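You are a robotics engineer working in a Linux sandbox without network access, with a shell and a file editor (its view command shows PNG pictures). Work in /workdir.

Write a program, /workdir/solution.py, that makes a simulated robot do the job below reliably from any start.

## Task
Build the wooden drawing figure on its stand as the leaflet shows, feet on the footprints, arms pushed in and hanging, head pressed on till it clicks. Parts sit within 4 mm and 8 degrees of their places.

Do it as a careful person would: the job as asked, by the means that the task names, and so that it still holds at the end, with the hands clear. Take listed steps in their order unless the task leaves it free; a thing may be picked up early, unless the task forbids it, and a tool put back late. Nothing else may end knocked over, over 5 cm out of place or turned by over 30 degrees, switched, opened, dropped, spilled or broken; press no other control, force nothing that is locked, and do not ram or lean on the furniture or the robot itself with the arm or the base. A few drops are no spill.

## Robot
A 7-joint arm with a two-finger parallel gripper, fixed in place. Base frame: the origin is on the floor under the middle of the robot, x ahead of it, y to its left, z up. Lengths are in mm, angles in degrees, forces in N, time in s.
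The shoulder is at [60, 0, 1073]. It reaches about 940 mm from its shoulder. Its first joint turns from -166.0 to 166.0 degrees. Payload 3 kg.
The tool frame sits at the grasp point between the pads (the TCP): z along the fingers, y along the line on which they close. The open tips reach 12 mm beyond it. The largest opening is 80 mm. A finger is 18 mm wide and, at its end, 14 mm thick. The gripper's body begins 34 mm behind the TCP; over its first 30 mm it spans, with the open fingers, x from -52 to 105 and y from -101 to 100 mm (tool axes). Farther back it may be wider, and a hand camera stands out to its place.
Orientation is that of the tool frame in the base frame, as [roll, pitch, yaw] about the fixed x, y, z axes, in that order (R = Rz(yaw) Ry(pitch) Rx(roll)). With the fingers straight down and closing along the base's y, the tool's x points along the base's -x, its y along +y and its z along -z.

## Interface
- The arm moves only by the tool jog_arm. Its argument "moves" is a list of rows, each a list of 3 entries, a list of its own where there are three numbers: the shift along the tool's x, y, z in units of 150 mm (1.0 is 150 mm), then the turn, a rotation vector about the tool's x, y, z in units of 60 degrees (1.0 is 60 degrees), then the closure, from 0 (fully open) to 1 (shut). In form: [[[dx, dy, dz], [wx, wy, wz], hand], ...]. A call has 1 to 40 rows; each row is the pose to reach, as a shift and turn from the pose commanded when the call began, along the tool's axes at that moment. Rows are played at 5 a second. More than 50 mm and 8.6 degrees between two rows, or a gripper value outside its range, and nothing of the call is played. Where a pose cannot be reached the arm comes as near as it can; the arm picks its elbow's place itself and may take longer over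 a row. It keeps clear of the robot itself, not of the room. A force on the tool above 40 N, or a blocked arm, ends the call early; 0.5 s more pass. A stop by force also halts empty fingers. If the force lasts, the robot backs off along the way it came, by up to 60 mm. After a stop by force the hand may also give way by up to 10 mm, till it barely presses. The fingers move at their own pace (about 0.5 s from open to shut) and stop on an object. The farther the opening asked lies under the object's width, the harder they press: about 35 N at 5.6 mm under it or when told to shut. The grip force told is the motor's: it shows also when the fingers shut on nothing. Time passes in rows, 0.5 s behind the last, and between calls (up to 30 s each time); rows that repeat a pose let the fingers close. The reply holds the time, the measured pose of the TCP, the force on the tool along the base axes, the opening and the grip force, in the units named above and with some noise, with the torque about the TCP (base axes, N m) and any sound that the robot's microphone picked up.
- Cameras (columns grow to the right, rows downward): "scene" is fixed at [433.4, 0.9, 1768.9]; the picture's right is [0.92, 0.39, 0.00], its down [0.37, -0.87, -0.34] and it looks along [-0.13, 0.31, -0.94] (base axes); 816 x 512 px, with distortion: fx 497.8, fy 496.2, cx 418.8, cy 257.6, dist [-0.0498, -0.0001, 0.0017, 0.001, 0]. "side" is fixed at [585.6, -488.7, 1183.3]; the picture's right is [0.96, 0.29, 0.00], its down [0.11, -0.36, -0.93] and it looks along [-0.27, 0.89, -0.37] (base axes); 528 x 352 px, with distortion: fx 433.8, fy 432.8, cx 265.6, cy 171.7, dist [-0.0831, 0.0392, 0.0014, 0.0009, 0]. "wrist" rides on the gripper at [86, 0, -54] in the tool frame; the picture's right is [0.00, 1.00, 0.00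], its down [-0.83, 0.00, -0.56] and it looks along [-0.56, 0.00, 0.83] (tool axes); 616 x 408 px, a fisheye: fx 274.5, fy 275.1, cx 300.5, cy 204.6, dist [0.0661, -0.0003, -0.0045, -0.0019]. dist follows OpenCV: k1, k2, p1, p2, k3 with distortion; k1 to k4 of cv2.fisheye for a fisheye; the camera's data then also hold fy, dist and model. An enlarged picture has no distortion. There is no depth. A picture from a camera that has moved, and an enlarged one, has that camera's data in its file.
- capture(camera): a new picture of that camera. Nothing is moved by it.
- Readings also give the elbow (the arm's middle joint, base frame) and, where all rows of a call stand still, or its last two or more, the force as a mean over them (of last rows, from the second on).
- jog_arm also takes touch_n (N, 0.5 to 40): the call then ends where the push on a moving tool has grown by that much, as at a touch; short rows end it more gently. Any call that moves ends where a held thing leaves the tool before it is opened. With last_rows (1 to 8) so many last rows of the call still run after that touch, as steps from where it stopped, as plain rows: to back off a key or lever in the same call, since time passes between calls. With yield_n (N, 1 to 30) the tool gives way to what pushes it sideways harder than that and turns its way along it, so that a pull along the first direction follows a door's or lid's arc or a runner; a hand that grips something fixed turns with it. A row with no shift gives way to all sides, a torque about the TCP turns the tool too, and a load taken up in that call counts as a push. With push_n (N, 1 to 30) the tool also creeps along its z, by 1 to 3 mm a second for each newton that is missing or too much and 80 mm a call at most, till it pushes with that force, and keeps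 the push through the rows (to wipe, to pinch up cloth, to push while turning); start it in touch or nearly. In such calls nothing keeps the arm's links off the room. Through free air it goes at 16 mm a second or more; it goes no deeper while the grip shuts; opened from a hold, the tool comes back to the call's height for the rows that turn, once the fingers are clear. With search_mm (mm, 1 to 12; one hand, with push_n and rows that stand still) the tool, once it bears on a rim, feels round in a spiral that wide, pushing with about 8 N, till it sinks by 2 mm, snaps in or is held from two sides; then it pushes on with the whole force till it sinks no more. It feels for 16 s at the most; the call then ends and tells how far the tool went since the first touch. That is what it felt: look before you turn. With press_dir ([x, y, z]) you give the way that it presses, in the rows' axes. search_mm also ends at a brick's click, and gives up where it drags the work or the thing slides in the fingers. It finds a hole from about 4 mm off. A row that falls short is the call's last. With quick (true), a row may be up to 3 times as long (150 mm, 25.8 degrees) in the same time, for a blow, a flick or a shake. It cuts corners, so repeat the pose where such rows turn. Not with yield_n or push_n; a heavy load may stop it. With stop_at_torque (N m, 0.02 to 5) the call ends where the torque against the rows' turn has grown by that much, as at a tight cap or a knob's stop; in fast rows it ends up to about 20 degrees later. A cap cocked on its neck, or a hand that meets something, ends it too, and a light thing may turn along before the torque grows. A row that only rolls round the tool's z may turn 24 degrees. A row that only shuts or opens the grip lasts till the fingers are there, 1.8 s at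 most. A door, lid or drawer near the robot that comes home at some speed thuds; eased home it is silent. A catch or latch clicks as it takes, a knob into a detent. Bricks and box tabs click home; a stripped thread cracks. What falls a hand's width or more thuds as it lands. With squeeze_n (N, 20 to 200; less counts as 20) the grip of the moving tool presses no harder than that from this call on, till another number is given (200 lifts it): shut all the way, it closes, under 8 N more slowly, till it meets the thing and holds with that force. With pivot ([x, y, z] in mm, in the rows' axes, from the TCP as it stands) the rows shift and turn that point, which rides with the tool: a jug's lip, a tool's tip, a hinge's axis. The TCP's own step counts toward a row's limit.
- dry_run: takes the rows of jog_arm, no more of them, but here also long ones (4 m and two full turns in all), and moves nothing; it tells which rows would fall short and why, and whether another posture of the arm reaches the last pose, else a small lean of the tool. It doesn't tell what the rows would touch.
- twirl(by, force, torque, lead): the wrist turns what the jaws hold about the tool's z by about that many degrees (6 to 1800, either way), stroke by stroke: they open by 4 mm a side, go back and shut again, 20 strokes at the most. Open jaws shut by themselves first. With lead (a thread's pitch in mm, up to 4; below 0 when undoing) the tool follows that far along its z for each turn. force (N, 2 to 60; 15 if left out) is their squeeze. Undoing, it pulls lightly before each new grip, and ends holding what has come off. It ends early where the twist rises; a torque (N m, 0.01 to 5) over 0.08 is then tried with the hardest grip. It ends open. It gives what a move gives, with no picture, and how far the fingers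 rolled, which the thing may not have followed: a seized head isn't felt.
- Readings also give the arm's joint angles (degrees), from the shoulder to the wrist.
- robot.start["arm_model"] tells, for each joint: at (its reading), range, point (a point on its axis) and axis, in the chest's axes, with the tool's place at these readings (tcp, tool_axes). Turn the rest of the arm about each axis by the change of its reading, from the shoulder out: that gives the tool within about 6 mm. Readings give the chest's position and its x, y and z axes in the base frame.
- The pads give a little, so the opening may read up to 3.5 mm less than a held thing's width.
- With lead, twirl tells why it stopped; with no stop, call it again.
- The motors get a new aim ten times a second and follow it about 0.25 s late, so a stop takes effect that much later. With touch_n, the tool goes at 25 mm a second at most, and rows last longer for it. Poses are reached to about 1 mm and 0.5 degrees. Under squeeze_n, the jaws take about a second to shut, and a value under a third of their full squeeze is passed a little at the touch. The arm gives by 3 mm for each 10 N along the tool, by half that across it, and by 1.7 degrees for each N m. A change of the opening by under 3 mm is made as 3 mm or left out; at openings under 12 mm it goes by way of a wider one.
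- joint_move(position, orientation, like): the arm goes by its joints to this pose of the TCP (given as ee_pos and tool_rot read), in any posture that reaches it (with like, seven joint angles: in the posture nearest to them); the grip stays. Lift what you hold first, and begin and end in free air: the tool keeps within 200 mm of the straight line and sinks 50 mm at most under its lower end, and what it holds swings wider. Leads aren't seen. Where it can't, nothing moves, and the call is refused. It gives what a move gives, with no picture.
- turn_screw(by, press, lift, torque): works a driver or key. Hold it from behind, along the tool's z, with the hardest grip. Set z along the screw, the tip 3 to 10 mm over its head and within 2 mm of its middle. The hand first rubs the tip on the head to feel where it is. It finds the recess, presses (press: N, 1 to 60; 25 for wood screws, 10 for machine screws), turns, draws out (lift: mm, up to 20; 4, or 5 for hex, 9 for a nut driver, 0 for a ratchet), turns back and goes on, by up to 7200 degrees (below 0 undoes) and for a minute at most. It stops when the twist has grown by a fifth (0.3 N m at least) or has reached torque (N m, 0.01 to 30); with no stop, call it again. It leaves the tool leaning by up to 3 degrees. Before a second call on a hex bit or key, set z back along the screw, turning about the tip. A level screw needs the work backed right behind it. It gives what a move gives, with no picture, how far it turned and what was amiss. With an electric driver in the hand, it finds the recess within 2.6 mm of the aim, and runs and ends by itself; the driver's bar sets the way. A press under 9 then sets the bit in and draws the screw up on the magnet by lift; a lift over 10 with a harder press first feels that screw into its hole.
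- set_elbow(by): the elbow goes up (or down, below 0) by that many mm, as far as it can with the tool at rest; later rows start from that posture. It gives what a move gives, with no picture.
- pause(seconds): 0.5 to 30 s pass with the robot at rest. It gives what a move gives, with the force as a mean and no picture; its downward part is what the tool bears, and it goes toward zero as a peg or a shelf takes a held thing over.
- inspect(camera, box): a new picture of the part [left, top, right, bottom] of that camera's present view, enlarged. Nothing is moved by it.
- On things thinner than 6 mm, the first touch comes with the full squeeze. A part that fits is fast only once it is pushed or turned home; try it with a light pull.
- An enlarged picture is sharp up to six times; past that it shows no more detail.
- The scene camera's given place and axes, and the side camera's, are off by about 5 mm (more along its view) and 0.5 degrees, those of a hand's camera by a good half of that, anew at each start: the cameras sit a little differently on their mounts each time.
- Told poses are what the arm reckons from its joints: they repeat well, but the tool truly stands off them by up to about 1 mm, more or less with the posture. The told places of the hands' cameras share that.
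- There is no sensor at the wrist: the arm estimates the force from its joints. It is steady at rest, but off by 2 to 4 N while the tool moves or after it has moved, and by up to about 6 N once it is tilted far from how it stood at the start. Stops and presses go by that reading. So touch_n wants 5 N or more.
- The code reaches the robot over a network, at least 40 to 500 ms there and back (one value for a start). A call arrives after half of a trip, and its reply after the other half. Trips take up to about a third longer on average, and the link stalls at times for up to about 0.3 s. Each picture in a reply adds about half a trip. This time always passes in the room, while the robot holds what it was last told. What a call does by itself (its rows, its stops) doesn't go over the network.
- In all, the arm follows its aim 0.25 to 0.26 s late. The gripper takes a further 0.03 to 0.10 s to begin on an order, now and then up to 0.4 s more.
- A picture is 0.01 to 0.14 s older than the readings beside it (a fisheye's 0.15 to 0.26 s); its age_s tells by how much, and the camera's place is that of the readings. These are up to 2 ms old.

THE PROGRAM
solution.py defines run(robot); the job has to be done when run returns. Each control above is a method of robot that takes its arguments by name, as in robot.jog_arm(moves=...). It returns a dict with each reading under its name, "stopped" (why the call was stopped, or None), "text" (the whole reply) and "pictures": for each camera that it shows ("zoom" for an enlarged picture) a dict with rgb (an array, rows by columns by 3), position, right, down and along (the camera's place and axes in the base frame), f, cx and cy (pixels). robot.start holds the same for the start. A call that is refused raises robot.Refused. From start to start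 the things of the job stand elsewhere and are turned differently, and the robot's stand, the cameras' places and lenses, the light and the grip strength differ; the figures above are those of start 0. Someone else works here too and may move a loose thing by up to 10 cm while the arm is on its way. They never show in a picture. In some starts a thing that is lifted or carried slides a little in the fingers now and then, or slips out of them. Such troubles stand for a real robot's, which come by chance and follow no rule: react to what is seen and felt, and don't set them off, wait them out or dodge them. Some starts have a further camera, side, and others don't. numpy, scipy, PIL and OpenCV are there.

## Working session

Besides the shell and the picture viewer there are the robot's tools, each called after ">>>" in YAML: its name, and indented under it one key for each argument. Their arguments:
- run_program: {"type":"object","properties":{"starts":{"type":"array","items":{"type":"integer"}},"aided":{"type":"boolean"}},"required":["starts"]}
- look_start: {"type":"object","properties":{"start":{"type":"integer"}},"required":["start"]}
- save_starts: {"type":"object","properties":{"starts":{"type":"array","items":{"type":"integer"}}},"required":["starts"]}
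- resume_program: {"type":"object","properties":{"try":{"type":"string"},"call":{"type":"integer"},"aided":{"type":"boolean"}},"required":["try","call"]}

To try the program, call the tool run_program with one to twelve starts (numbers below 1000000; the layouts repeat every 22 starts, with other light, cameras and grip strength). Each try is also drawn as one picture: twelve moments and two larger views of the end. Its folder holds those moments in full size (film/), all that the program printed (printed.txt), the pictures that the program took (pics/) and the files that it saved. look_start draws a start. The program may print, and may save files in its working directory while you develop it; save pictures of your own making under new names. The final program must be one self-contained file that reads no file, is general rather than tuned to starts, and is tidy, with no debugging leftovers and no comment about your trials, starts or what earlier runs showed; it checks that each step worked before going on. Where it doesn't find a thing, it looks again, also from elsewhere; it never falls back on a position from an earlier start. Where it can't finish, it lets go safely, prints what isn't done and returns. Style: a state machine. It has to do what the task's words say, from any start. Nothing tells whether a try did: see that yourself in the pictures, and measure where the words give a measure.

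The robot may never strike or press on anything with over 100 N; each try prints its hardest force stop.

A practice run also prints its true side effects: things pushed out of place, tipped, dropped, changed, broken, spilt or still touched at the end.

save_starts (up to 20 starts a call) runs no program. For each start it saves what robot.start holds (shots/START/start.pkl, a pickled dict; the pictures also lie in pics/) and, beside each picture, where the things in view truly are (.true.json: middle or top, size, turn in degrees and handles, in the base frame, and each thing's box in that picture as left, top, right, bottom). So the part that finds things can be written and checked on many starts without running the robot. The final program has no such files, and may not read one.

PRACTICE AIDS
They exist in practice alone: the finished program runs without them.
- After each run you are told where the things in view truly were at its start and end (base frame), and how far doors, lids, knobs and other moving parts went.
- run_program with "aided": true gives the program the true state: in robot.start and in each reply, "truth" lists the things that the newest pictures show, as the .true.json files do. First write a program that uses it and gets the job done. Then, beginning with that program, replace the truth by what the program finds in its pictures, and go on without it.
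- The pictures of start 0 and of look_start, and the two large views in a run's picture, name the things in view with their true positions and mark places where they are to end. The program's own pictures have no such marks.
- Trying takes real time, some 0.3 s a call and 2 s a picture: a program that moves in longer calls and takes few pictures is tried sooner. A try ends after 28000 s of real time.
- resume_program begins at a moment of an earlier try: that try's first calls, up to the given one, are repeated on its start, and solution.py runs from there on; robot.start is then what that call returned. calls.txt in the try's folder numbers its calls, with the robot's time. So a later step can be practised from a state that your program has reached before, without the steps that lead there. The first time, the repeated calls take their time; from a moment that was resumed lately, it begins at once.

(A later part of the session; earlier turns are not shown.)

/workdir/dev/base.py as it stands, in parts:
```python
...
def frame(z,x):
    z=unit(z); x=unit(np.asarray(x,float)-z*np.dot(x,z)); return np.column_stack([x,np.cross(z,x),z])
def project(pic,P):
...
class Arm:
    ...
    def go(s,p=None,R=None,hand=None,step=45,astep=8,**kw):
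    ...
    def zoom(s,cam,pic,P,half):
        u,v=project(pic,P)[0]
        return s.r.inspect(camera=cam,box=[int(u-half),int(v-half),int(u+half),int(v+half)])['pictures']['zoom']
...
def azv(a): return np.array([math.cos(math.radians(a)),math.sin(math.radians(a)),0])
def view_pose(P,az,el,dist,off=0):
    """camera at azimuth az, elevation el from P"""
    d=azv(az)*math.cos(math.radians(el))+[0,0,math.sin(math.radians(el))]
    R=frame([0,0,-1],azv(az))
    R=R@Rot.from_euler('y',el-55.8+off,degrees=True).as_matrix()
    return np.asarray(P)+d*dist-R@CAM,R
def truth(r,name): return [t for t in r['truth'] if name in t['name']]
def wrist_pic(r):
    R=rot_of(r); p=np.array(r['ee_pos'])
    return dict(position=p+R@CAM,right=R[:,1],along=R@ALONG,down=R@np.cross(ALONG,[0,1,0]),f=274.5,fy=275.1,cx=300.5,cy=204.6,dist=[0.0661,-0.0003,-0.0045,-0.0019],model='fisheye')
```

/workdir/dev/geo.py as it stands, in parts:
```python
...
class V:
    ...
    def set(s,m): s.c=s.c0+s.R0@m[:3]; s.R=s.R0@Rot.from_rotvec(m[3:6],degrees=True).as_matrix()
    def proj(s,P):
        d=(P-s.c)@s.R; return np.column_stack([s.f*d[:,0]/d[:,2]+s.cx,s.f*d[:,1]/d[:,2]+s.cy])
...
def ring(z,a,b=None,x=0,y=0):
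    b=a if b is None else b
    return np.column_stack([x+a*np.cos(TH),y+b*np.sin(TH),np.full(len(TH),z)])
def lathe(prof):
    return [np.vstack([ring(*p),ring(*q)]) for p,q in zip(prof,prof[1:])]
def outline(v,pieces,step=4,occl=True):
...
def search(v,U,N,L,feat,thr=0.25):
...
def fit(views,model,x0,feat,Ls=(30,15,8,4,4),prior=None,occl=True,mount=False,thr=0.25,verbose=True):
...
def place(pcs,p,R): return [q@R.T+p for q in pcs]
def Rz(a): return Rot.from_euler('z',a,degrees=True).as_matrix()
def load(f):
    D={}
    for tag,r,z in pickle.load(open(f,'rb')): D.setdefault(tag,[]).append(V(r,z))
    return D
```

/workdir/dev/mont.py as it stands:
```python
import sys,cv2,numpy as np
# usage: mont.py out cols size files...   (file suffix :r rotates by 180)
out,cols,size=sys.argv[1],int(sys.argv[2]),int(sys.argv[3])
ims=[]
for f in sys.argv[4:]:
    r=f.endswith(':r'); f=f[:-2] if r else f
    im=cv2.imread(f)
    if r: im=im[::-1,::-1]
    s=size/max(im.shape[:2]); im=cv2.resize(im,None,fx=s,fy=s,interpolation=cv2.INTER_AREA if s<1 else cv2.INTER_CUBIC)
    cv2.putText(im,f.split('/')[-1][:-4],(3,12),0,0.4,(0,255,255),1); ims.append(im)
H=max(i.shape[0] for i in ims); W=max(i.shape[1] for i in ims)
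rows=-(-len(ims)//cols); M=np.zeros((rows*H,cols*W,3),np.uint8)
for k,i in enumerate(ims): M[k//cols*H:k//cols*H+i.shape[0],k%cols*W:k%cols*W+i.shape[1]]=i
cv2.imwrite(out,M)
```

```bash
cd /workdir; ls runs; F=(runs/*_start5/pics/*zoom.png); G=(runs/*_start13/pics/*zoom.png); python3 dev/mont.py /tmp/m.png 6 260 ${F[@]:8:19} ${G[@]:8:16}
```

```text
003_start0
004_start0
005_start0
006_start13
006_start5
```

View /tmp/m.png

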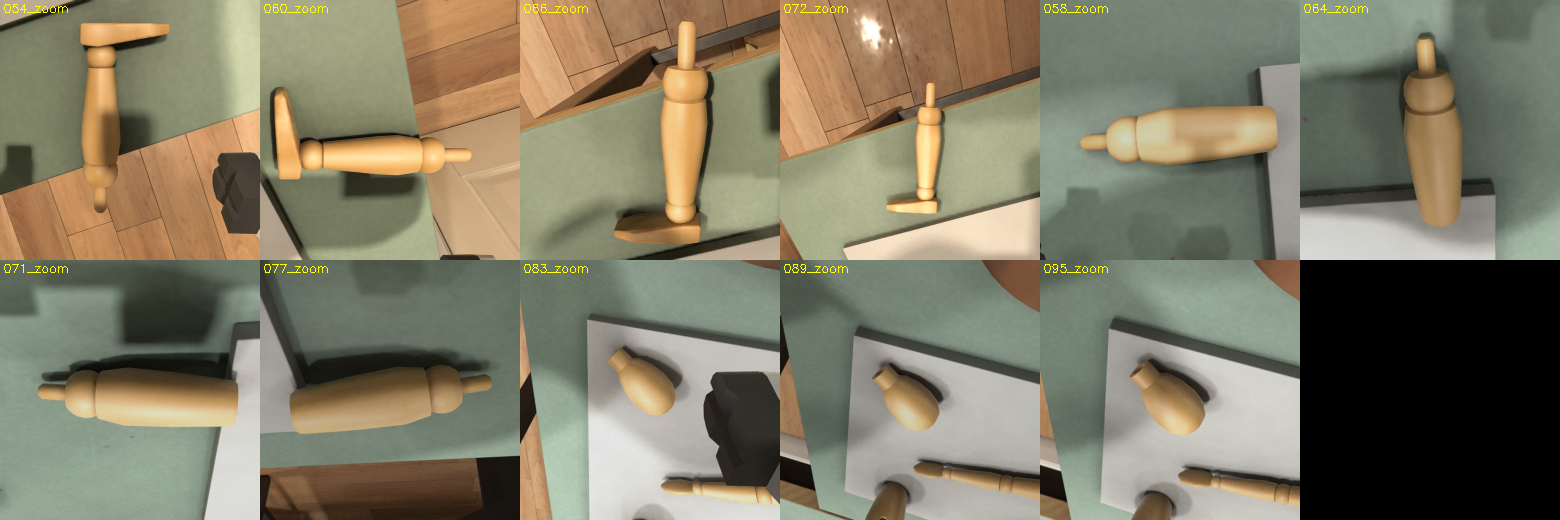

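```bash
cd /workdir; cat > dev/kin.py <<'E'
class Chain:
    """The arm's joints: where the links are, and which angles give a pose."""

    def __init__(self, start):
        m = start["arm_model"]
        chest = np.array(start["chest position"], float)
        self.at = np.array(m["at"], float)
        self.low, self.high = np.array(m["range"], float).T
        self.point = np.array(m["point"], float) + chest
        axis = np.array(m["axis"], float)
        self.axis = axis / np.linalg.norm(axis, axis=1)[:, None]
        self.cross = np.array([np.cross(np.eye(3), a) for a in self.axis])
        self.tool = pose(np.array(m["tcp"]) + chest, Rot.from_matrix(np.array(m["tool_axes"]).T).as_matrix())

    def forward(self, q):
        """Tool poses, and each joint's point and axis, for rows of angles."""
        turn = np.radians(np.atleast_2d(q) - self.at)
        R, t = np.tile(np.eye(3), (len(turn), 1, 1)), np.zeros((len(turn), 3))
        points, axes = [], []
        for j, K in enumerate(self.cross):
            points.append(R @ self.point[j] + t)
            axes.append(R @ self.axis[j])
            s, c = np.sin(turn[:, j, None, None]), np.cos(turn[:, j, None, None])
            R = R @ (np.eye(3) + s * K + (1 - c) * (K @ K))
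            t = points[-1] - R @ self.point[j]
        T = np.tile(np.eye(4), (len(turn), 1, 1))
        T[:, :3, :3], T[:, :3, 3] = R, t
        return T @ self.tool, np.stack(points, 1), np.stack(axes, 1)

    def strain(self, q):
        """How far a posture is from an easy one, with the elbow up and no joint near its end."""
        room = np.minimum(q - self.low, self.high - q)
        return (np.sum((np.clip(25 - room, 0, None) / 15) ** 2, -1)
                + (q[..., 2] / 70) ** 2 + (q[..., 4] / 130) ** 2)

    def solve(self, goals, seeds, ease=True, steps=45):
        """Angles for each goal from each seed, and whether they reach it."""
        q = np.array(seeds, float)
        goals = np.broadcast_to(goals, (len(q), 4, 4))
        for step in range(steps + 1):
            T, points, axes = self.forward(q)
            miss = np.hstack([(goals[:, :3, 3] - T[:, :3, 3]) / 300,
                              Rot.from_matrix(goals[:, :3, :3] @ T[:, :3, :3].transpose(0, 2, 1)).as_rotvec()])
            size = np.linalg.norm(miss, axis=1)
            if step == steps:
                return q, size < 0.002
            J = np.concatenate([np.cross(axes, T[:, None, :3, 3] - points) / 300, axes], 2).transpose(0, 2, 1)
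            inverse = J.transpose(0, 2, 1) @ np.linalg.inv(J @ J.transpose(0, 2, 1) + 0.002 * np.eye(6))
            move = np.degrees(inverse @ (miss * np.minimum(1, 0.5 / (size + 1e-9))[:, None])[..., None])[..., 0]
            if ease and step < steps - 8:
                slope = self.strain(q[:, None] + np.eye(7)) - self.strain(q[:, None] - np.eye(7))
                move -= ((np.eye(7) - inverse @ J) @ np.clip(120 * slope, -8, 8)[..., None])[..., 0]
            q = np.clip(q + move, self.low + 2, self.high - 2)

    def postures(self, goals):
        """The easiest posture for each goal, and its strain (infinite where there is none)."""
        goals = np.reshape(goals, (-1, 4, 4))
        wrist = goals[:, :3, 3] - 210 * goals[:, :3, 2] - self.point[0]
        seeds = np.array([[0, 10, 0, 120, roll, bend, last] for roll, bend in ((0, 50), (80, 60), (-80, 60))
                          for last in (-150, -45, 60)], float)
        q = np.tile(seeds, (len(goals), 1, 1))
        q[:, :, 0] = np.degrees(np.arctan2(wrist[:, 1], wrist[:, 0]))[:, None]
        q, good = self.solve(np.repeat(goals, len(seeds), 0), q.reshape(-1, 7))
        cost = np.where(good, self.strain(q), np.inf).reshape(len(goals), -1)
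        best, rows = cost.argmin(1), np.arange(len(goals))
        return q.reshape(len(goals), -1, 7)[rows, best], cost[rows, best]


def pose(p=(0, 0, 0), R=None):
    T = np.eye(4)
    T[:3, 3] = p
    if R is not None:
        T[:3, :3] = R
    return T
E
cat > /tmp/t.py <<'E'
exec(open('/workdir/dev/base.py').read()); exec(open('/workdir/dev/kin.py').read())
np.set_printoptions(precision=1,suppress=True,linewidth=150)
s=pickle.load(open('/workdir/shots/0/start.pkl','rb')); c=Chain(s)
print(c.forward([[30.9, 0.6, 14.5, 148.6, -17.0, 1.0, 17.0],[-76.5, -13.5, 114.0, 147.8, 12.5, 19.9, 37.4],[0,0,0,90,0,90,0]])[0])
print(c.forward([0,0,0,90,0,90,0])[1:])
t=time.time()
G=[pose(*view_pose([474,239,762],az,el,170)) for az in range(0,360,30) for el in (35,56,88)]
q,k=c.postures(G); print(time.time()-t)
for a,b,i in zip(q,k,[(az,el) for az in range(0,360,30) for el in (35,56,88)]): print(i,a,round(b,2))
E
python3 /tmp/t.py
```

```text
[[[  -0.6   -0.7    0.4  413.8]
  [  -0.6    0.7    0.4  394.7]
  [  -0.5   -0.    -0.9  963. ]
  [   0.     0.     0.     1. ]]

 [[  -1.     0.2    0.2  457. ]
  [   0.2    1.    -0.   255.4]
  [  -0.2   -0.    -1.   882.9]
  [   0.     0.     0.     1. ]]

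 [[  -1.     0.    -0.   614.5]
  [   0.     1.     0.     0.2]
  [   0.     0.    -1.  1264.6]
  [   0.     0.     0.     1. ]]]
(array([[[  59.9,    0.1, 1073.1],
        [  59.9,    0.1, 1073.1],
        [  60. ,    0.1, 1389.1],
        [ 142.4,    0.1, 1389.1],
        [ 526.5,    0.1, 1471.6],
        [ 526.5,    0.1, 1471.6],
        [ 614.4,    0.1, 1364.6]]]), array([[[ 0.,  0.,  1.],
        [ 0.,  1.,  0.],
        [ 0.,  0.,  1.],
        [ 0.,  1.,  0.],
        [ 1., -0., -0.],
        [ 0.,  1.,  0.],
        [-0.,  0., -1.]]]))
0.06594157218933105
(0, 35) [  24.    24.4    1.3  119.9   10.    55.  -161.8] 0.01
(0, 56) [  29.5   13.1   -0.   140.3   -0.2   26.4 -150.4] 0.0
(0, 88) [  29.4   10.3   -0.3  146.4 -109.8   15.9  -44.2] 0.71
(30, 35) [  29.6   25.9    0.4  117.1   -0.2   57.8 -179.9] 0.0
(30, 56) [  29.5   13.3    0.5  140.1   -0.3   26.4 -179.8] 0.0
(30, 88) [ -29.    19.5   48.8  143.5 -143.4   10.2  -53.9] 1.79
(60, 35) [  12.9   26.4   22.4  119.3  -22.    57.5 -189.8] 0.28
(60, 56) [  -9.5   17.    37.4  139.6  -21.8   28.3 -194. ] 0.76
(60, 88) [ 30.6  10.3   0.3 146.4 109.8  16.   44.2] 0.71
(90, 35) [ 99.2  40.4 -59.9 127.1  25.5  48.4 111.8] 2.17
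(90, 56) [ 70.5  16.4 -37.  140.2  21.5  28.1 105.5] 0.9
(90, 88) [ 18.5  12.    3.6 144.1  71.3  30.7  46.8] 0.3
(120, 35) [ 85.8  21.7 -44.9 138.8 -10.2  30.4 111.3] 1.76
(120, 56) [ 31.5  12.2  -0.4 141.8   0.6  26.   90.5] 0.0
(120, 88) [ 13.5  17.7   4.2 133.8  44.5  45.7  41.1] 0.12
(150, 35) [ 87.6  17.1 -49.9 148.5 -27.   14.4  95.7] 0.56
(150, 56) [ 30.9  11.7   0.  142.6   0.4  25.8  60.6] 0.0
(150, 88) [ 15.7  24.5   3.4 121.2  26.2  59.4  30.5] 0.04
(180, 35) [ 52.7  11.4 -26.7 149.7 -71.    4.5  97.5] 0.5
(180, 56) [ 30.   11.3   0.5 143.2   0.   25.7  30.5] 0.0
(180, 88) [ 21.6  29.9   2.2 110.9  12.1  69.5  16.5] 0.01
(210, 35) [ 14.6  13.9   1.7 145.1 -99.5  -4.5  86.5] 0.59
(210, 56) [ 30.7  11.1  -0.7 143.4   0.3  25.7  -0.2] 0.0
(210, 88) [ 30.5  32.   -0.6 106.9   0.3  73.3  -0.2] 0.0
(240, 35) [  29.9   10.5    4.3  148.8   76.8    8.4 -101.3] 0.35
(240, 56) [ 29.4  11.3  -0.  143.2  -0.2  25.7 -30.4] 0.0
(240, 88) [ 38.   29.9  -1.8 110.9 -12.3  69.5 -16.4] 0.01
(270, 35) [  21.2   11.4    4.4  145.5   53.3   22.5 -114.2] 0.17
(270, 56) [ 29.1  11.7  -0.  142.6  -0.4  25.8 -60.7] 0.0
(270, 88) [ 43.9  24.5  -3.  121.2 -26.4  59.5 -30.4] 0.04
(300, 35) [  17.2   15.6    4.2  137.1   34.7   35.8 -128.5] 0.07
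(300, 56) [ 28.2  12.2   0.6 141.7  -0.8  26.  -90.5] 0.0
(300, 88) [ 46.2  17.7  -4.  133.8 -44.6  45.7 -41.1] 0.12
(330, 35) [  19.    20.5    3.   127.4   20.9   47.2 -144.4] 0.03
(330, 56) [  29.6   12.8   -0.5  140.9   -0.1   26.2 -120.8] 0.0
(330, 88) [ 41.5  12.   -3.5 144.1 -71.3  30.7 -46.8] 0.3
```

```bash
cd /workdir; cat > dev/e4.py <<'E'
def run(robot):
    a=Arm(robot); log=[]; ch=Chain(robot.start)
    def jm(p,R):
        q,k=ch.postures([pose(p,R)]); t0=a.last.get('clock')
        r=a.last=robot.joint_move(position=list(p),orientation=list(Rot.from_matrix(R).as_euler('xyz',degrees=True)),like=list(q[0]))
        a.p,a.R=np.array(p,float),R
        print('jm',q[0].round(1),round(k[0],2),r['joint angles'],round(r['clock']-t0,1),(np.array(r['ee_pos'])-p).round(1),r['stopped']); return r
    def shot(tag,P,az,el,dist,rad,off=0):
        p,R=view_pose(P,az,el,dist,off)
        top=max(p[2],1000)
        if a.p[2]<999: a.go([a.p[0],a.p[1],1000])
        jm([p[0],p[1],top],R); r=a.last=a.go(p,R); r=a.last=robot.pause(seconds=0.5); print('   ',r['joint angles'],(np.array(r['ee_pos'])-p).round(1))
        try: z=a.zoom('wrist',wrist_pic(r),P,min(275*rad/dist,190))
        except robot.Refused as e: print(e); return
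        log.append((tag,{k:v for k,v in r.items() if k not in('pictures','truth')},z))
    S=np.array(truth(robot.start,'stand')[0]['centre']); b=225
    for az,el,d,off in ((-100,56,150,0),(0,56,150,0),(90,56,150,0),(170,56,170,0),(0,88,170,0),(0,35,200,0),(90,40,180,20),(90,85,180,-20)): shot('stand',S,b+az,el,d,50,off)
    P=[210,470,753]
    for az,el,d in ((220,89,150),(310,56,160),(220,35,170),(400,40,170)): shot('thighl',P,az,el,d,52)
    P=[474,239,762]
    for az,el,d in ((207,89,150),(207,50,160),(297,40,190),(170,40,170)): shot('head',P,az,el,d,36)
    P=[128,756,799]
    for az,el,d in ((236,30,200),(326,30,200),(280,56,180),(236,85,180)): shot('shin',P,az,el,d,58)
    P=[600,106,786]
    for az,el,d in ((223,30,190),(313,30,190),(270,45,180),(223,85,180)): shot('chest',P,az,el,d,48)
    P=[616,238,820]
    for az,el,d in ((180,56,400),(120,56,400),(270,60,400)): shot('T',P,az,el,d,200)
    P=[596,654,873]
    for az,el,d in ((225,56,450),(170,56,450),(280,56,450)): shot('leaf',P,az,el,d,300)
    for cam in ('side','scene'):
      for az in (0,90,200):
        r=jm([421,330,950],frame([0,0,-1],azv(az+110)))
        pic=robot.start['pictures'][cam]; u,v=project(pic,[421,330,1080])[0]; h=pic['f']*220/np.linalg.norm(pic['position']-[421,330,1080])
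        H,W=pic['rgb'].shape[:2]
        z=robot.inspect(camera=cam,box=[int(max(0,u-h)),int(max(0,v-h)),int(min(W,u+h)),int(min(H,v+h))])['pictures']['zoom']
        log.append(('hand',{k:v for k,v in r.items() if k not in('pictures','truth')},z))
    pickle.dump(log,open('geo.pkl','wb'))
E
cat dev/base.py dev/kin.py dev/e4.py > solution.py
```

```text
(no output)
```

>>> run_program:
  starts: [13]
  aided: true

```text
start 13: the program crashed; ended at 171 s after 96 calls; force stops 0; side effects: none; picture: runs/007_start13/film.png
truly, at the start (base frame, mm): figure stand middle [421.0, 420.0, 761.0], turned -57.0 degrees; wooden lower leg middle [128.0, 756.0, 799.0], turned -124.0 degrees; wooden thigh middle [210.0, 470.0, 753.0], turned 40.0 degrees; wooden arm middle [688.0, 172.0, 752.0], turned 2.0 degrees; wooden lower leg middle [174.0, 633.0, 799.0], turned -48.0 degrees; wooden thigh middle [52.0, 604.0, 791.0], turned 0.0 degrees; wooden arm middle [588.0, 237.0, 756.0], turned 149.0 degrees; wooden hip block middle [685.0, 346.0, 784.0], turned 94.0 degrees; wooden waist ball middle [106.0, 573.0, 758.0], turned 53.0 degrees; wooden chest block middle [600.0, 106.0, 786.0], turned -47.0 degrees; wooden head middle [474.0, 239.0, 762.0], turned 117.0 degrees; body parts board middle [616.0, 238.0, 820.0], turned -49.0 degrees
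truly, at the end (base frame, mm): figure stand middle [421.0, 420.0, 761.0], turned -57.0 degrees; wooden lower leg middle [128.0, 756.0, 799.0], turned -124.0 degrees; wooden thigh middle [210.0, 470.0, 753.0], turned 40.0 degrees; wooden arm middle [688.0, 172.0, 752.0], turned 2.0 degrees; wooden lower leg middle [174.0, 633.0, 799.0], turned -48.0 degrees; wooden thigh middle [52.0, 604.0, 791.0], turned 0.0 degrees; wooden arm middle [588.0, 237.0, 756.0], turned 149.0 degrees; wooden hip block middle [685.0, 346.0, 784.0], turned 94.0 degrees; wooden waist ball middle [106.0, 573.0, 758.0], turned 53.0 degrees; wooden chest block middle [600.0, 106.0, 786.0], turned -47.0 degrees; wooden head middle [474.0, 239.0, 762.0], turned 117.0 degrees; leg parts board middle [175.0, 677.0, 749.0], turned -45.0 degrees
100.5, 1.1, 93.0, 2.1] 4.7 [0.1 0.  0.4] None
    [28.6, 35.0, 0.9, 105.4, 0.7, 72.7, 2.0] [-0.2  0.2  0.3]
jm [ 3.00e+01 -1.10e+01  1.00e-01  1.44e+02 -4.00e-01  4.12e+01  3.40e+00] 0.0 [27.8, -11.1, 2.4, 144.1, 0.0, 41.0, 3.2] 2.3 [-0.1 -0.4  0.4] None
    [27.3, 11.5, 2.4, 147.6, -3.4, 15.2, 5.8] [0.1 0.1 0.8]
jm [  20.3   -5.3   -0.7  136.    19.7   53.1 -109.8] 0.02 [24.8, -5.4, -5.0, 136.2, 19.3, 52.6, -109.2] 3.7 [-0.   0.5 -0.2] None
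    [20.3, 12.1, 1.5, 139.4, 28.9, 33.4, -120.1] [-0.1  0.2 -0.2]
jm [ 32.8 -14.9   1.9 149.8 -18.5  35.2  58.9] 0.02 [30.9, -15.0, 3.7, 150.0, -17.4, 34.8, 58.1] 5.0 [-0.1 -0.6  0. ] None
    [26.4, 10.0, 2.3, 149.1, -50.2, 13.0, 87.0] [-0.1  0.   0.2]
jm [ 92.9  21.1  -4.1 107.6 -24.   31.7  51.7] 0.04 [93.8, 21.2, -5.1, 107.5, -23.5, 31.8, 51.2] 3.1 [-0.1  0.1  0.1] None
    [95.2, 32.2, -8.0, 108.3, -29.0, 20.3, 58.7] [-0.4  0.1  0.4]
jm [ 70.8  31.4   5.4  88.1  26.6  54.8 -85.3] 0.05 [68.3, 31.6, 8.6, 88.1, 24.3, 54.2, -83.9] 4.2 [-0.   0.1  0.2] None
    [68.1, 40.4, 9.6, 90.7, 26.9, 43.6, -89.7] [-0.  -0.1  0.1]
jm [ 84.8  40.5  -0.4  69.3   0.2  70.4 -15.5] 0.0 [84.0, 40.7, 1.1, 68.9, -1.1, 70.7, -14.9] 2.7 [-0.5  0.3  0.6] None
    [83.3, 46.6, 1.8, 74.6, -1.9, 59.0, -14.5] [-0.3  0.   0.2]
Traceback (most recent call last):
  File "solution.py", line 147, in run
    for az,el,d in ((236,30,200),(326,30,200),(280,56,180),(236,85,180)): shot('shin',P,az,el,d,58)
                                                                          ~~~~^^^^^^^^^^^^^^^^^^^^^
  File "solution.py", line 136, in shot
    jm([p[0],p[1],top],R); r=a.last=a.go(p,R); r=a.last=robot.pause(seconds=0.5); print('   ',r['joint angles'],(np.array(r['ee_pos'])-p).round(1))
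    ~~^^^^^^^^^^^^^^^^^^^
  File "solution.py", line 129, in jm
    r=a.last=robot.joint_move(position=list(p),orientation=list(Rot.from_matrix(R).as_euler('xyz',degrees=True)),like=list(q[0]))
             ~~~~~~~~~~~~~~~~^^^^^^^^^^^^^^^^^^^^^^^^^^^^^^^^^^^^^^^^^^^^^^^^^^^^^^^^^^^^^^^^^^^^^^^^^^^^^^^^^^^^^^^^^^^^^^^^^^^^
Refused: it found no way there; nothing moved
```

```bash
cd /workdir; head -40 runs/007_start13/printed.txt; G=(runs/007_start13/pics/*zoom.png); python3 dev/mont.py /tmp/m.png 6 260 ${G[@]:12:24}
```

```text
jm [ 56.3   5.5  -7.4 122.7   1.2  51.8 103.3] 0.39 [49.6, 5.4, -0.5, 122.9, 0.4, 51.6, 103.8] 2.8 [-0.4  0.1 -0.2] None
    [53.6, 23.6, -4.2, 126.5, 4.0, 29.8, 101.1] [0.1 0.2 0.4]
jm [ 49.3   6.    0.  122.    0.   52.2   4.3] 0.0 [47.7, 6.0, 1.6, 122.0, -0.3, 52.2, 4.4] 3.4 [ 0.2 -0.3 -0.1] None
    [49.2, 23.9, 0.1, 125.7, -0.2, 30.5, 4.5] [0.1 0.3 0. ]
jm [ 49.8   5.6  -0.2 122.5  -0.2  51.9 -85.3] 0.0 [42.6, 5.7, 7.1, 122.4, -1.3, 51.9, -84.5] 3.2 [-0.2  0.3  0. ] None
    [47.4, 23.7, 2.0, 126.2, -2.2, 30.1, -83.7] [-0.   0.2  0.2]
jm [ 4.890e+01  6.900e+00  2.000e-01  1.209e+02 -1.000e-01  5.210e+01
 -1.658e+02] 0.0 [46.0, 7.0, 3.1, 120.8, -0.6, 52.1, -165.4] 3.1 [ 0.2  0.2 -0.1] None
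    [47.3, 22.6, 1.8, 124.8, -1.4, 32.5, -164.6] [-0.6 -0.   0.1]
jm [48.2 32.9  0.2 79.7  1.7 99.6  3.2] 0.0 [47.9, 33.0, 0.6, 79.5, 1.7, 99.7, 3.2] 5.0 [-0.   0.4  0.4] None
    [47.3, 44.0, 1.3, 85.6, 1.1, 82.6, 3.0] [-0.2 -0.4  0.2]
jm [ 49.4 -11.1   0.4 150.1  -4.7  20.3   8.9] 0.01 [47.0, -11.1, 3.0, 150.1, -3.6, 20.3, 8.3] 3.1 [-0.4 -0.2  0.4] None
    [53.4, 12.7, -8.8, 149.9, -29.9, -3.6, 30.5] [-0.1  0.   0.1]
jm [ 44.8   5.4  -0.2 122.9  -5.3  51.8 -87.2] 0.0 [40.3, 5.3, 4.3, 122.9, -5.8, 51.8, -87.0] 3.3 [ 0.1 -0.   0.5] None
    [43.2, 25.5, 0.7, 126.2, -9.5, 28.4, -83.0] [ 0.2  0.2 -0.1]
jm [ 58.2   7.9  -0.4 119.2 -10.8  55.5 -70.8] 0.01 [55.5, 7.8, 2.3, 119.3, -11.1, 55.4, -70.9] 2.2 [ 0.8 -0.7  0.2] None
    [54.8, 20.2, 2.3, 123.0, -15.2, 39.7, -66.3] [0.3 0.2 0. ]
jm [ 64.2  18.9   0.7 102.   13.1  89.7  21.2] 0.01 [63.6, 19.0, 1.4, 102.0, 12.8, 89.7, 21.4] 3.3 [-0.1  0.3  0. ] None
    [62.8, 35.8, 3.0, 106.2, 12.7, 69.0, 17.7] [-0.3  0.   0.3]
jm [ 72.   -4.4   0.  134.9  -0.2  49.6 -57.9] 0.0 [65.1, -4.4, 6.9, 135.1, 0.7, 49.2, -58.8] 2.9 [-0.5  0.2 -0.1] None
    [69.5, 16.4, 2.2, 139.0, -1.5, 24.6, -57.1] [0.  0.2 0.3]
jm [ 74.8 -15.1   1.4 151.8 -25.2  28.6  56.8] 0.07 [71.5, -15.1, 4.8, 151.9, -23.5, 28.1, 55.6] 3.8 [0.2 0.5 0.7] None
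    [67.4, 13.6, 1.5, 145.5, -76.9, 10.4, 103.6] [-0.2 -0.3  0. ]
jm [  67.7    7.7    0.3  117.5    7.8   69.  -155.8] 0.0 [68.7, 7.8, -0.8, 117.4, 7.9, 69.0, -155.9] 6.1 [0.3 0.4 0.1] None
    [66.5, 23.9, 2.0, 122.2, 8.9, 48.1, -158.2] [0.3 0.1 0.7]
jm [2.910e+01 1.960e+01 1.000e-01 1.005e+02 1.200e+00 9.300e+01 2.000e+00] 0.0 [29.0, 19.6, 0.3, 100.5, 1.1, 93.0, 2.1] 4.7 [0.1 0.  0.4] None
    [28.6, 35.0, 0.9, 105.4, 0.7, 72.7, 2.0] [-0.2  0.2  0.3]
jm [ 3.00e+01 -1.10e+01  1.00e-01  1.44e+02 -4.00e-01  4.12e+01  3.40e+00] 0.0 [27.8, -11.1, 2.4, 144.1, 0.0, 41.0, 3.2] 2.3 [-0.1 -0.4  0.4] None
    [27.3, 11.5, 2.4, 147.6, -3.4, 15.2, 5.8] [0.1 0.1 0.8]
jm [  20.3   -5.3   -0.7  136.    19.7   53.1 -109.8] 0.02 [24.8, -5.4, -5.0, 136.2, 19.3, 52.6, -109.2] 3.7 [-0.   0.5 -0.2] None
    [20.3, 12.1, 1.5, 139.4, 28.9, 33.4, -120.1] [-0.1  0.2 -0.2]
jm [ 32.8 -14.9   1.9 149.8 -18.5  35.2  58.9] 0.02 [30.9, -15.0, 3.7, 150.0, -17.4, 34.8, 58.1] 5.0 [-0.1 -0.6  0. ] None
    [26.4, 10.0, 2.3, 149.1, -50.2, 13.0, 87.0] [-0.1  0.   0.2]
jm [ 92.9  21.1  -4.1 107.6 -24.   31.7  51.7] 0.04 [93.8, 21.2, -5.1, 107.5, -23.5, 31.8, 51.2] 3.1 [-0.1  0.1  0.1] None
    [95.2, 32.2, -8.0, 108.3, -29.0, 20.3, 58.7] [-0.4  0.1  0.4]
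jm [ 70.8  31.4   5.4  88.1  26.6  54.8 -85.3] 0.05 [68.3, 31.6, 8.6, 88.1, 24.3, 54.2, -83.9] 4.2 [-0.   0.1  0.2] None
    [68.1, 40.4, 9.6, 90.7, 26.9, 43.6, -89.7] [-0.  -0.1  0.1]
jm [ 84.8  40.5  -0.4  69.3   0.2  70.4 -15.5] 0.0 [84.0, 40.7, 1.1, 68.9, -1.1, 70.7, -14.9] 2.7 [-0.5  0.3  0.6] None
    [83.3, 46.6, 1.8, 74.6, -1.9, 59.0, -14.5] [-0.3  0.   0.2]
Traceback (most recent call last):
```

View /tmp/m.png

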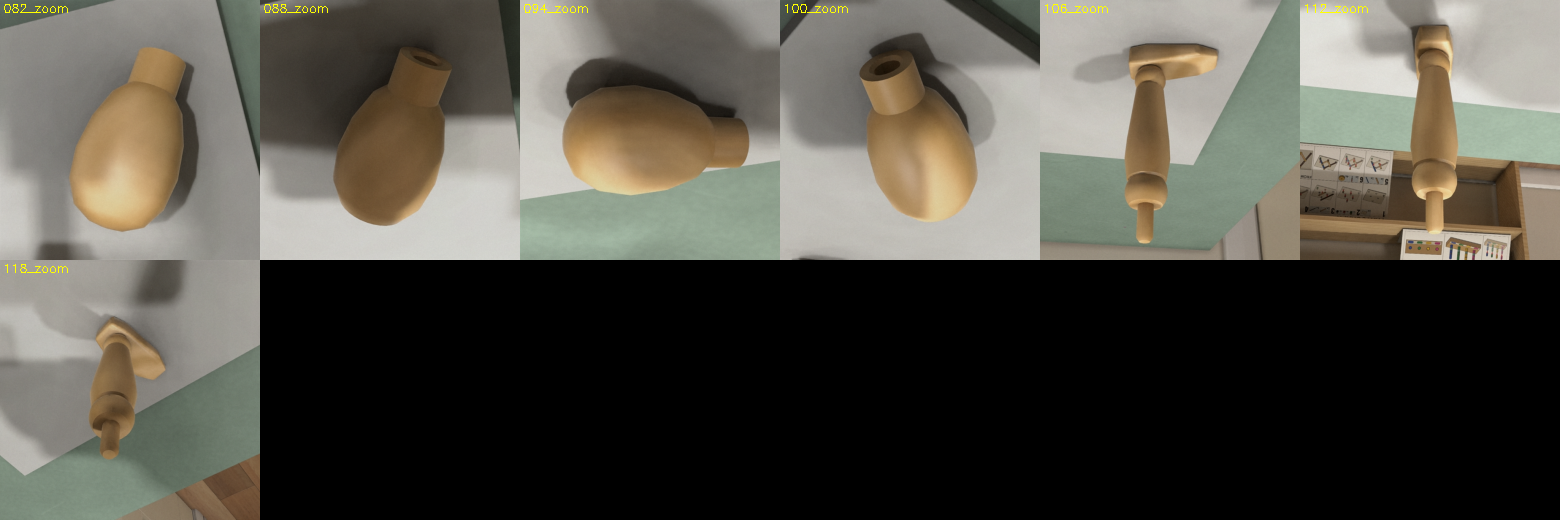

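```bash
cd /workdir; python3 - <<'E'
s=open('dev/e4.py').read()
s=s.replace("""(0,35,200,0),(90,40,180,20),(90,85,180,-20)): shot""","""(0,35,200,0)): shot""")
L=[l for l in s.split('\n') if "shot('thighl'" not in l and "shot('head'" not in l and "shot('shin'" not in l]
s='\n'.join(L).replace("print('jm',q[0].round(1)","print('jm'").replace("print('   ',r['joint angles'],(np.array(r['ee_pos'])-p).round(1))","")
s=s.replace("        jm([p[0],p[1],top],R);","        if not np.isfinite(ch.postures([pose([p[0],p[1],top],R)])[1][0]): print('unreach',tag); return\n        jm([p[0],p[1],top],R);")
open('dev/e5.py','w').write(s)
E
cat dev/base.py dev/kin.py dev/e5.py > solution.py
```

```text
(no output)
```

>>> run_program:
  starts: [13]
  aided: true

```text
start 13: the program ran to its end; ended at 136 s after 78 calls; force stops 0; side effects: none; picture: runs/008_start13/film.png
truly, at the start (base frame, mm): figure stand middle [421.0, 420.0, 761.0], turned -57.0 degrees; wooden lower leg middle [128.0, 756.0, 799.0], turned -124.0 degrees; wooden thigh middle [210.0, 470.0, 753.0], turned 40.0 degrees; wooden arm middle [688.0, 172.0, 752.0], turned 2.0 degrees; wooden lower leg middle [174.0, 633.0, 799.0], turned -48.0 degrees; wooden thigh middle [52.0, 604.0, 791.0], turned 0.0 degrees; wooden arm middle [588.0, 237.0, 756.0], turned 149.0 degrees; wooden hip block middle [685.0, 346.0, 784.0], turned 94.0 degrees; wooden waist ball middle [106.0, 573.0, 758.0], turned 53.0 degrees; wooden chest block middle [600.0, 106.0, 786.0], turned -47.0 degrees; wooden head middle [474.0, 239.0, 762.0], turned 117.0 degrees; body parts board middle [616.0, 238.0, 820.0], turned -49.0 degrees
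truly, at the end (base frame, mm): figure stand middle [421.0, 420.0, 761.0], turned -57.0 degrees; wooden lower leg middle [128.0, 756.0, 799.0], turned -124.0 degrees; wooden thigh middle [210.0, 470.0, 753.0], turned 40.0 degrees; wooden arm middle [688.0, 172.0, 752.0], turned 2.0 degrees; wooden lower leg middle [174.0, 633.0, 799.0], turned -48.0 degrees; wooden thigh middle [52.0, 604.0, 791.0], turned 0.0 degrees; wooden arm middle [588.0, 237.0, 756.0], turned 149.0 degrees; wooden hip block middle [685.0, 346.0, 784.0], turned 94.0 degrees; wooden waist ball middle [106.0, 573.0, 758.0], turned 53.0 degrees; wooden chest block middle [600.0, 106.0, 786.0], turned -47.0 degrees; wooden head middle [474.0, 239.0, 762.0], turned 117.0 degrees; body parts board middle [616.0, 238.0, 820.0], turned -49.0 degrees; drawing figure leaflet middle [596.0, 654.0, 873.0], turned -45.0 degrees
jm 0.39 [50.1, 5.5, -1.0, 122.8, 0.0, 51.5, 104.1] 2.9 [-0.   0.3 -0.2] None
jm 0.0 [47.5, 6.0, 1.8, 121.9, -0.1, 52.4, 4.5] 3.4 [-0.1  0.  -0.1] None
jm 0.0 [42.3, 5.7, 7.4, 122.5, -1.4, 51.8, -84.6] 3.4 [ 0.2 -0.2  0. ] None
jm 0.0 [46.5, 7.1, 2.6, 120.6, -0.4, 52.2, -165.9] 3.0 [0.3 0.5 0.3] None
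jm 0.0 [48.8, 32.9, -0.6, 79.7, 2.2, 99.4, 2.8] 5.0 [ 0.1  0.3 -0.1] None
jm 0.01 [48.1, -11.0, 1.8, 150.2, -4.2, 20.1, 8.5] 3.1 [-0.1 -0.3  0. ] None
jm 0.08 [9.7, -9.1, -3.4, 146.4, 35.3, 26.1, -66.6] 2.8 [ 0.1 -0.  -0.1] None
jm 0.02 [-1.8, 20.8, 2.0, 99.7, 18.1, 78.3, -139.5] 2.8 [ 0.1 -0.4  0. ] None
jm 0.01 [3.8, 4.0, 1.4, 125.2, 13.9, 50.8, -93.6] 2.2 [-0.5  0.4 -0.3] None
jm 0.01 [18.3, 25.3, -1.3, 92.0, -11.8, 89.2, -23.2] 2.7 [-0.1  0.3  0.3] None
jm 0.0 [29.4, -12.3, 0.2, 128.3, 0.1, 64.3, 29.9] 2.3 [-0.2  0.4  0.3] None
jm 0.02 [38.8, 8.6, -2.7, 103.7, 0.5, 67.6, 95.8] 3.2 [-0.2 -0.4 -0.3] None
jm 0.0 [19.1, 2.7, -5.8, 109.8, -4.1, 68.4, -74.9] 5.7 [0.  0.3 0.2] None
jm 0.0 [50.2, 25.1, 2.7, 66.1, -1.4, 89.1, 7.5] 3.7 [-0.2  0.5  0.1] None
unreach leaf
unreach leaf
jm 1.51 [46.0, 0.2, -3.6, 138.2, 0.2, 41.5, 112.0] 4.1 [0.1 0.  0.2] None
jm 0.0 [44.1, 0.3, -1.7, 138.0, 0.0, 41.8, 22.3] 3.9 [ 0.2 -0.4  0. ] None
jm 0.0 [41.9, 0.3, 0.5, 137.9, -0.3, 42.0, -87.3] 4.1 [ 0.  -0.3 -0.1] None
jm 1.51 [39.5, 0.3, 3.0, 138.1, -0.1, 41.6, 112.5] 6.3 [ 0.2  0.1 -0.2] None
jm 0.0 [38.0, 0.3, 4.4, 138.0, 0.4, 41.9, 22.2] 3.8 [ 0.   0.  -0.2] None
jm 0.0 [36.4, 0.2, 6.1, 138.0, -0.3, 41.7, -87.2] 4.2 [-0.1  0.1  0. ] None
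```

```bash
cd /workdir; G=(runs/008_start13/pics/*zoom.png); python3 dev/mont.py /tmp/m.png 4 400 ${G[@]:10:24}
```

```text
(no output)
```

View /tmp/m.png

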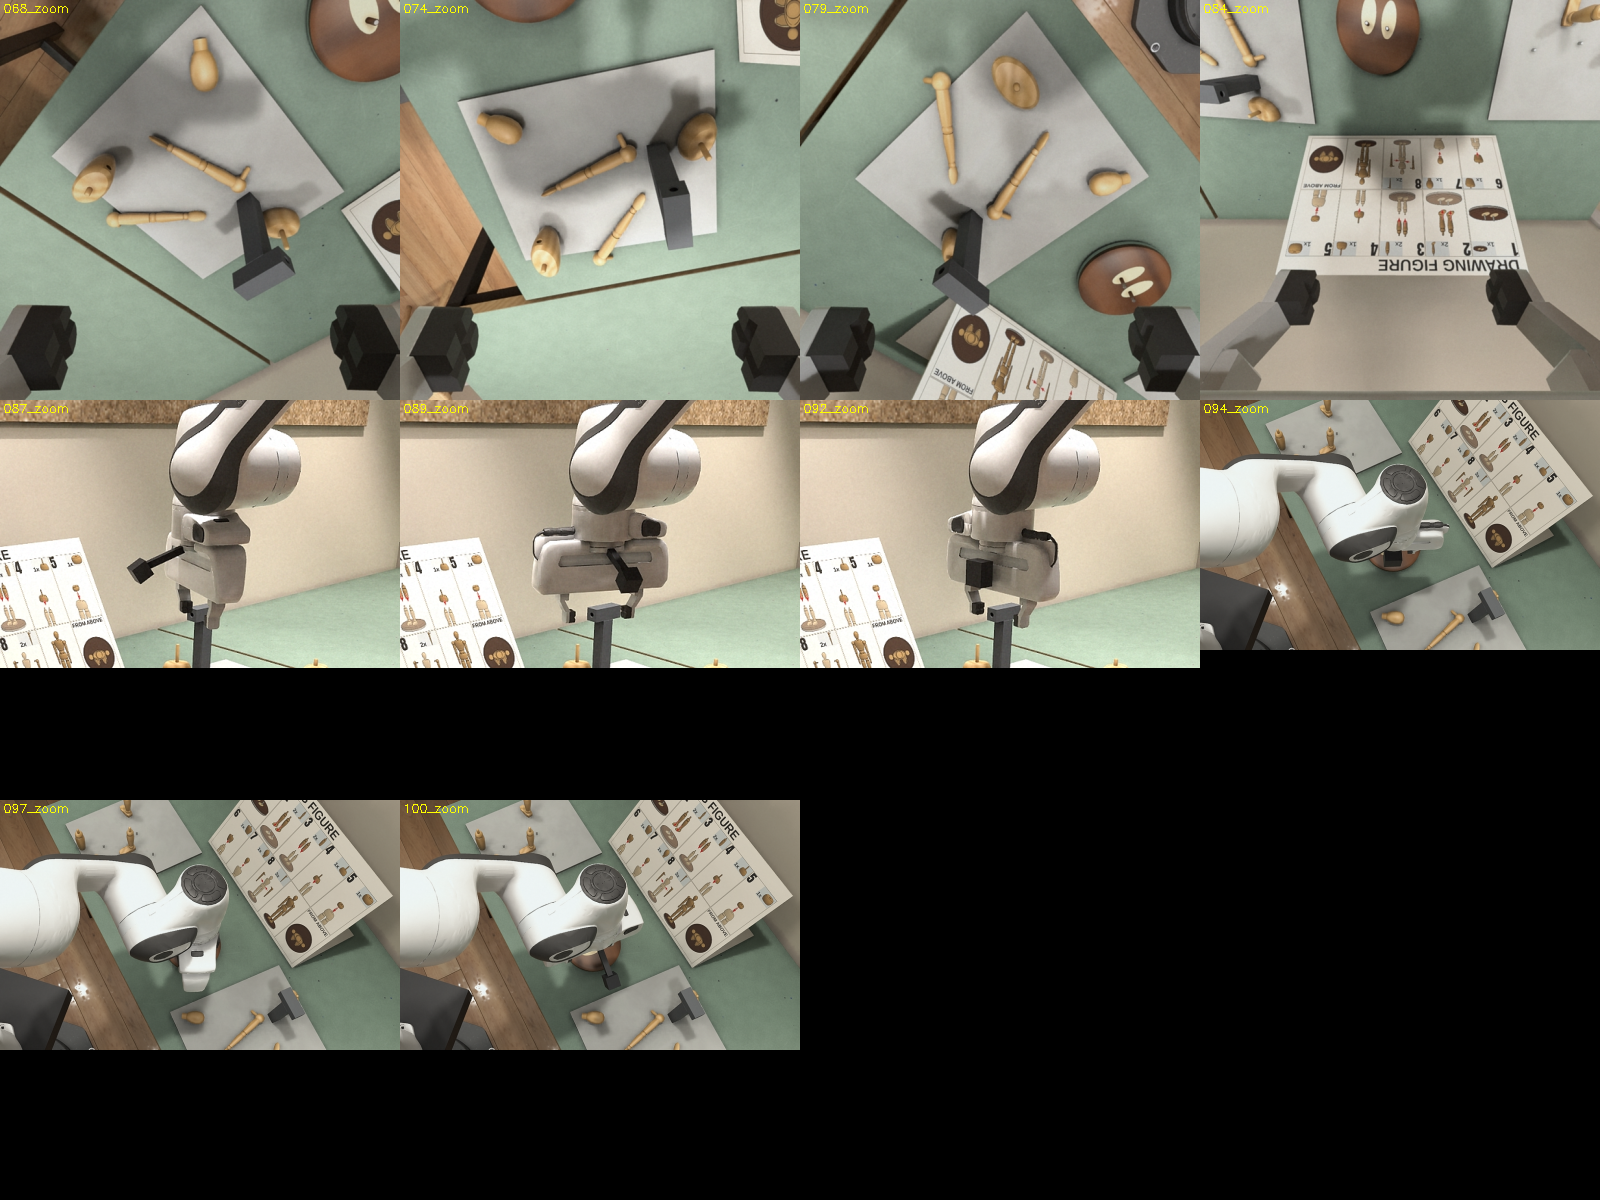

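```bash
cd /workdir/dev; cat >> geo.py <<'E'
import json,glob
def feat_wood(c): return 1.5*np.log((c[...,0]+30)/(c[...,2]+30))
def loadpics(run):
    o=[]
    for f in sorted(glob.glob(f'/workdir/runs/{run}/pics/*zoom.png')):
        z=json.load(open(f[:-3]+'json')); z['rgb']=cv2.imread(f)[...,::-1].copy(); o.append(V(None,z))
    return o
E
cat > g3.py <<'E'
from geo import *
np.set_printoptions(precision=2,suppress=True,linewidth=170)
def m(x): return place([ring(0,12.1,26.1,s*17,-12) for s in(-1,1)],x[:3],Rz(x[3]))
Ms={}
for run,n,S in (('005_start0',10,[384,360,762,-32]),('006_start5',8,[506,-13,762,-96]),('007_start13',8,[421,420,762,-57]),('008_start13',6,[421,420,762,-57])):
    vs=loadpics(run)[:n]
    x=fit(vs,m,S+[0]*6,feat_bright,mount=True,Ls=(50,30,15,8,4,4),prior=np.array([1e3]*4+[1,1,1,.1,.1,.1])); print(run,x); Ms[run]=x[4:]
    print(np.array([fit([v],lambda y:m(np.r_[y[:3],x[3:]]),x[:3],feat_bright,Ls=(6,4),verbose=False)-x[:3] for v in vs]).T)
pickle.dump(Ms,open('/tmp/Ms.pkl','wb'))
E
python3 g3.py
```

```text
rms px [(0.69, 174), (0.56, 184), (0.74, 202), (0.77, 180), (0.32, 181), (0.4, 143), (0.38, 198), (0.67, 396), (0.54, 397), (0.74, 326)]
005_start0 [385.09 359.22 763.85 -31.7   -0.24  -1.73  -2.68   0.07  -0.18  -0.28]
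[[ 0.1  -0.13 -0.15  0.18  0.1  -0.07  0.02  0.11  0.01 -0.09]
 [-0.1   0.08  0.11 -0.31 -0.15 -0.1  -0.13  0.02 -0.05  0.05]
 [ 0.18  0.   -0.38  0.26  0.31  0.22 -0.04 -0.22  0.1   0.07]]
rms px [(0.54, 323), (0.47, 319), (1.09, 325), (0.51, 295), (1.7, 362), (0.86, 256), (0.68, 295), (0.57, 351)]
006_start5 [504.74 -14.14 763.84 -96.12   0.85  -0.85  -1.79  -0.34  -0.1    0.25]
[[ 0.12 -0.01 -0.28  0.09  0.28 -0.27 -0.12 -0.11]
 [ 0.11 -0.02 -0.03  0.04 -0.23  0.1  -0.22 -0.  ]
 [ 0.12  0.09  0.25  0.08 -0.09  0.3   0.11 -0.21]]
rms px [(0.44, 322), (0.55, 313), (0.4, 318), (0.83, 294), (0.59, 360), (0.53, 256), (0.39, 292), (0.46, 348)]
007_start13 [421.39 418.36 763.97 -56.83   0.02  -1.26  -3.16   0.38  -0.41   0.28]
[[-0.06  0.07  0.02 -0.02  0.07 -0.1   0.05  0.03]
 [ 0.03  0.07 -0.1  -0.05 -0.03 -0.    0.08  0.02]
 [-0.01  0.07  0.15  0.26 -0.11  0.01 -0.05 -0.1 ]]
rms px [(0.61, 324), (0.55, 315), (0.4, 317), (0.45, 295), (1.08, 360), (0.64, 256)]
008_start13 [421.39 418.31 763.77 -56.43  -0.68  -1.88  -2.77   0.22  -0.15  -0.03]
[[ 0.13  0.09  0.08 -0.03 -0.21  0.12]
 [ 0.14 -0.    0.02 -0.01  0.02  0.02]
 [ 0.09 -0.12  0.09  0.06 -0.04 -0.11]]
```

```bash
cd /workdir/dev; cat > g4.py <<'E'
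from geo import *
np.set_printoptions(precision=2,suppress=True,linewidth=170)
Ms=pickle.load(open('/tmp/Ms.pkl','rb')); Ms['008_start13']=Ms['007_start13']
P={}
for r in Ms:
    P[r]=loadpics(r)
    for v in P[r]: v.set(Ms[r])
A,B,C,D=[P[k] for k in ('005_start0','006_start5','007_start13','008_start13')]
def Rof(w,R0): return Rot.from_rotvec(w,degrees=True).as_matrix()@R0
def shapefit(model,s0,ps,inst,Ls=(25,12,6,4,4),name='a',upright=()):
    """inst: list of (views,p,R)"""
    n=len(s0); vs=[(i,v) for i,I in enumerate(inst) for v in I[0]]
    x=np.r_[s0,np.zeros(6*len(inst)+3*len(vs))]; x0=x.copy()
    pr=np.r_[ps*np.ones(n),np.concatenate([[30,30,30,.01,.01,30] if i in upright else [30]*6 for i in range(len(inst))]),np.full(3*len(vs),0.05)]
    def world(x,k,Q):
        i=vs[k][0]; y=x[n+6*i:n+6*i+6]; return Q@Rof(y[3:],inst[i][2]).T+inst[i][1]+y[:3]+x[n+6*len(inst)+3*k:][:3]
    for it,L in enumerate(Ls):
        pcs=model(x[:n]); Cs=[]
        for k,(i,v) in enumerate(vs):
            a,b,t,N,U=outline(v,[world(x,k,q) for q in pcs]); d,ok=search(v,U,N,L,feat_wood,0.2); Cs.append((a[ok],b[ok],t[ok,None],N[ok],(U+d[:,None]*N)[ok]))
        p=pr.copy()
        if it<2: p[:n]/=100
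        def res(x,split=False):
            Q=np.vstack(model(x[:n])); o=[np.sum((vs[k][1].proj(world(x,k,Q[a]*(1-t)+Q[b]*t))-E)*N,1) for k,(a,b,t,N,E) in enumerate(Cs)]
            if split: return o
            o=np.concatenate(o); c=max(0.7,L/4); return np.r_[np.sign(o)*c*np.sqrt(np.log1p((o/c)**2)),(x-x0)/p]
        x=least_squares(res,x,max_nfev=12).x
    print(name,'rms',[round(float(np.median(abs(o))*1.48),2) for o in res(x,True)])
    for i,I in enumerate(inst):
        y=x[n+6*i:n+6*i+6]; R=Rof(y[3:],I[2]); print('  pose',I[1]+y[:3],'axis',R[:,2],'x',R[:,0])
    ims=[]
    for k,(i,v) in enumerate(vs):
        im=v.rgb[...,::-1].copy()
        for u in outline(v,[world(x,k,q) for q in model(x[:n])],step=7)[4]: cv2.circle(im,(int(u[0]*16),int(u[1]*16)),14,(255,0,255),-1,cv2.LINE_AA,4)
        cv2.imwrite(f'/tmp/{name}{k}.png',im); ims.append(im)
    return x[:n]
def lying(yaw,tilt): return Rz(yaw)@Rot.from_euler('x',tilt,degrees=True).as_matrix()
def at(c,R,h): return np.array(c,float)+[0,0,1.5]-R@[0,0,h]
def pr2(x): return [tuple(q) for q in np.reshape(x,(-1,2))]
if __name__=='__main__':
    th=np.array([0,9.7, 44,12.5, 57.5,10.1, 57.6,8.5, 60,10, 63.5,10.5, 67.5,9.5, 71,7, 71.01,3.5, 83.2,3.5, 85,2.3]); ps=np.full(len(th),.3); ps[0]=1e-3
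    R=frame(azv(130)+[0,0,-.14],[0,0,1])
    print(shapefit(lambda s:lathe(pr2(s)),th,ps,[(A[14:17],at([117.5,539,791.5],np.eye(3),42.5),np.eye(3)),(C[8:12],at([210,469,753],R,42.5),R)],name='th',upright=[0]).reshape(-1,2).T)
    hd=np.array([0,7, 10.5,7.2, 10.6,7.3, 16,11.5, 24,14.3, 33,15.5, 42,14, 49,9, 52,2]); ps=np.full(len(hd),.5); ps[0]=1e-3
    R=frame(azv(104)+[0,0,.23],[0,0,1]); R2=frame(azv(27)+[0,0,.23],[0,0,1])
    print(shapefit(lambda s:lathe(pr2(s)),hd,ps,[(A[28:31],at([530,102,762],R,26),R),(C[12:16],at([474,238,762],R2,26),R2)],Ls=(50,25,12,6,4,4),name='hd').reshape(-1,2).T)
E
python3 g4.py; python3 mont.py /tmp/m.png 4 400 /tmp/th{0,3,4,5}.png /tmp/hd{0,1,2,3,4,5,6}.png
```

```text
th rms [0.47, 0.74, 0.5, 2.31, 2.75, 2.11, 2.72]
  pose [117.54 538.87 750.59] axis [-0. -0.  1.] x [1.   0.02 0.  ]
  pose [236.91 440.18 747.63] axis [-0.68  0.72  0.18] x [ 0.03 -0.21  0.98]
[[ 0.   44.   57.04 57.6  59.95 63.73 67.86 70.93 71.01 83.2  84.87]
 [ 9.47 12.54 10.61  8.5  10.07 10.49  9.58  7.39  3.52  3.48  2.39]]
hd rms [2.06, 2.57, 0.82, 0.32, 0.34, 0.34, 0.22]
  pose [537.85  80.52 771.56] axis [-0.18  0.91 -0.37] x [-0.14  0.35  0.93]
  pose [448.63 234.14 757.69] axis [0.96 0.13 0.23] x [-0.22 -0.08  0.97]
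[[-0.   10.62 10.64 15.04 24.   33.96 43.1  49.73 52.81]
 [ 7.53  7.57  7.25 11.02 14.22 15.49 14.24 10.29  4.25]]
```

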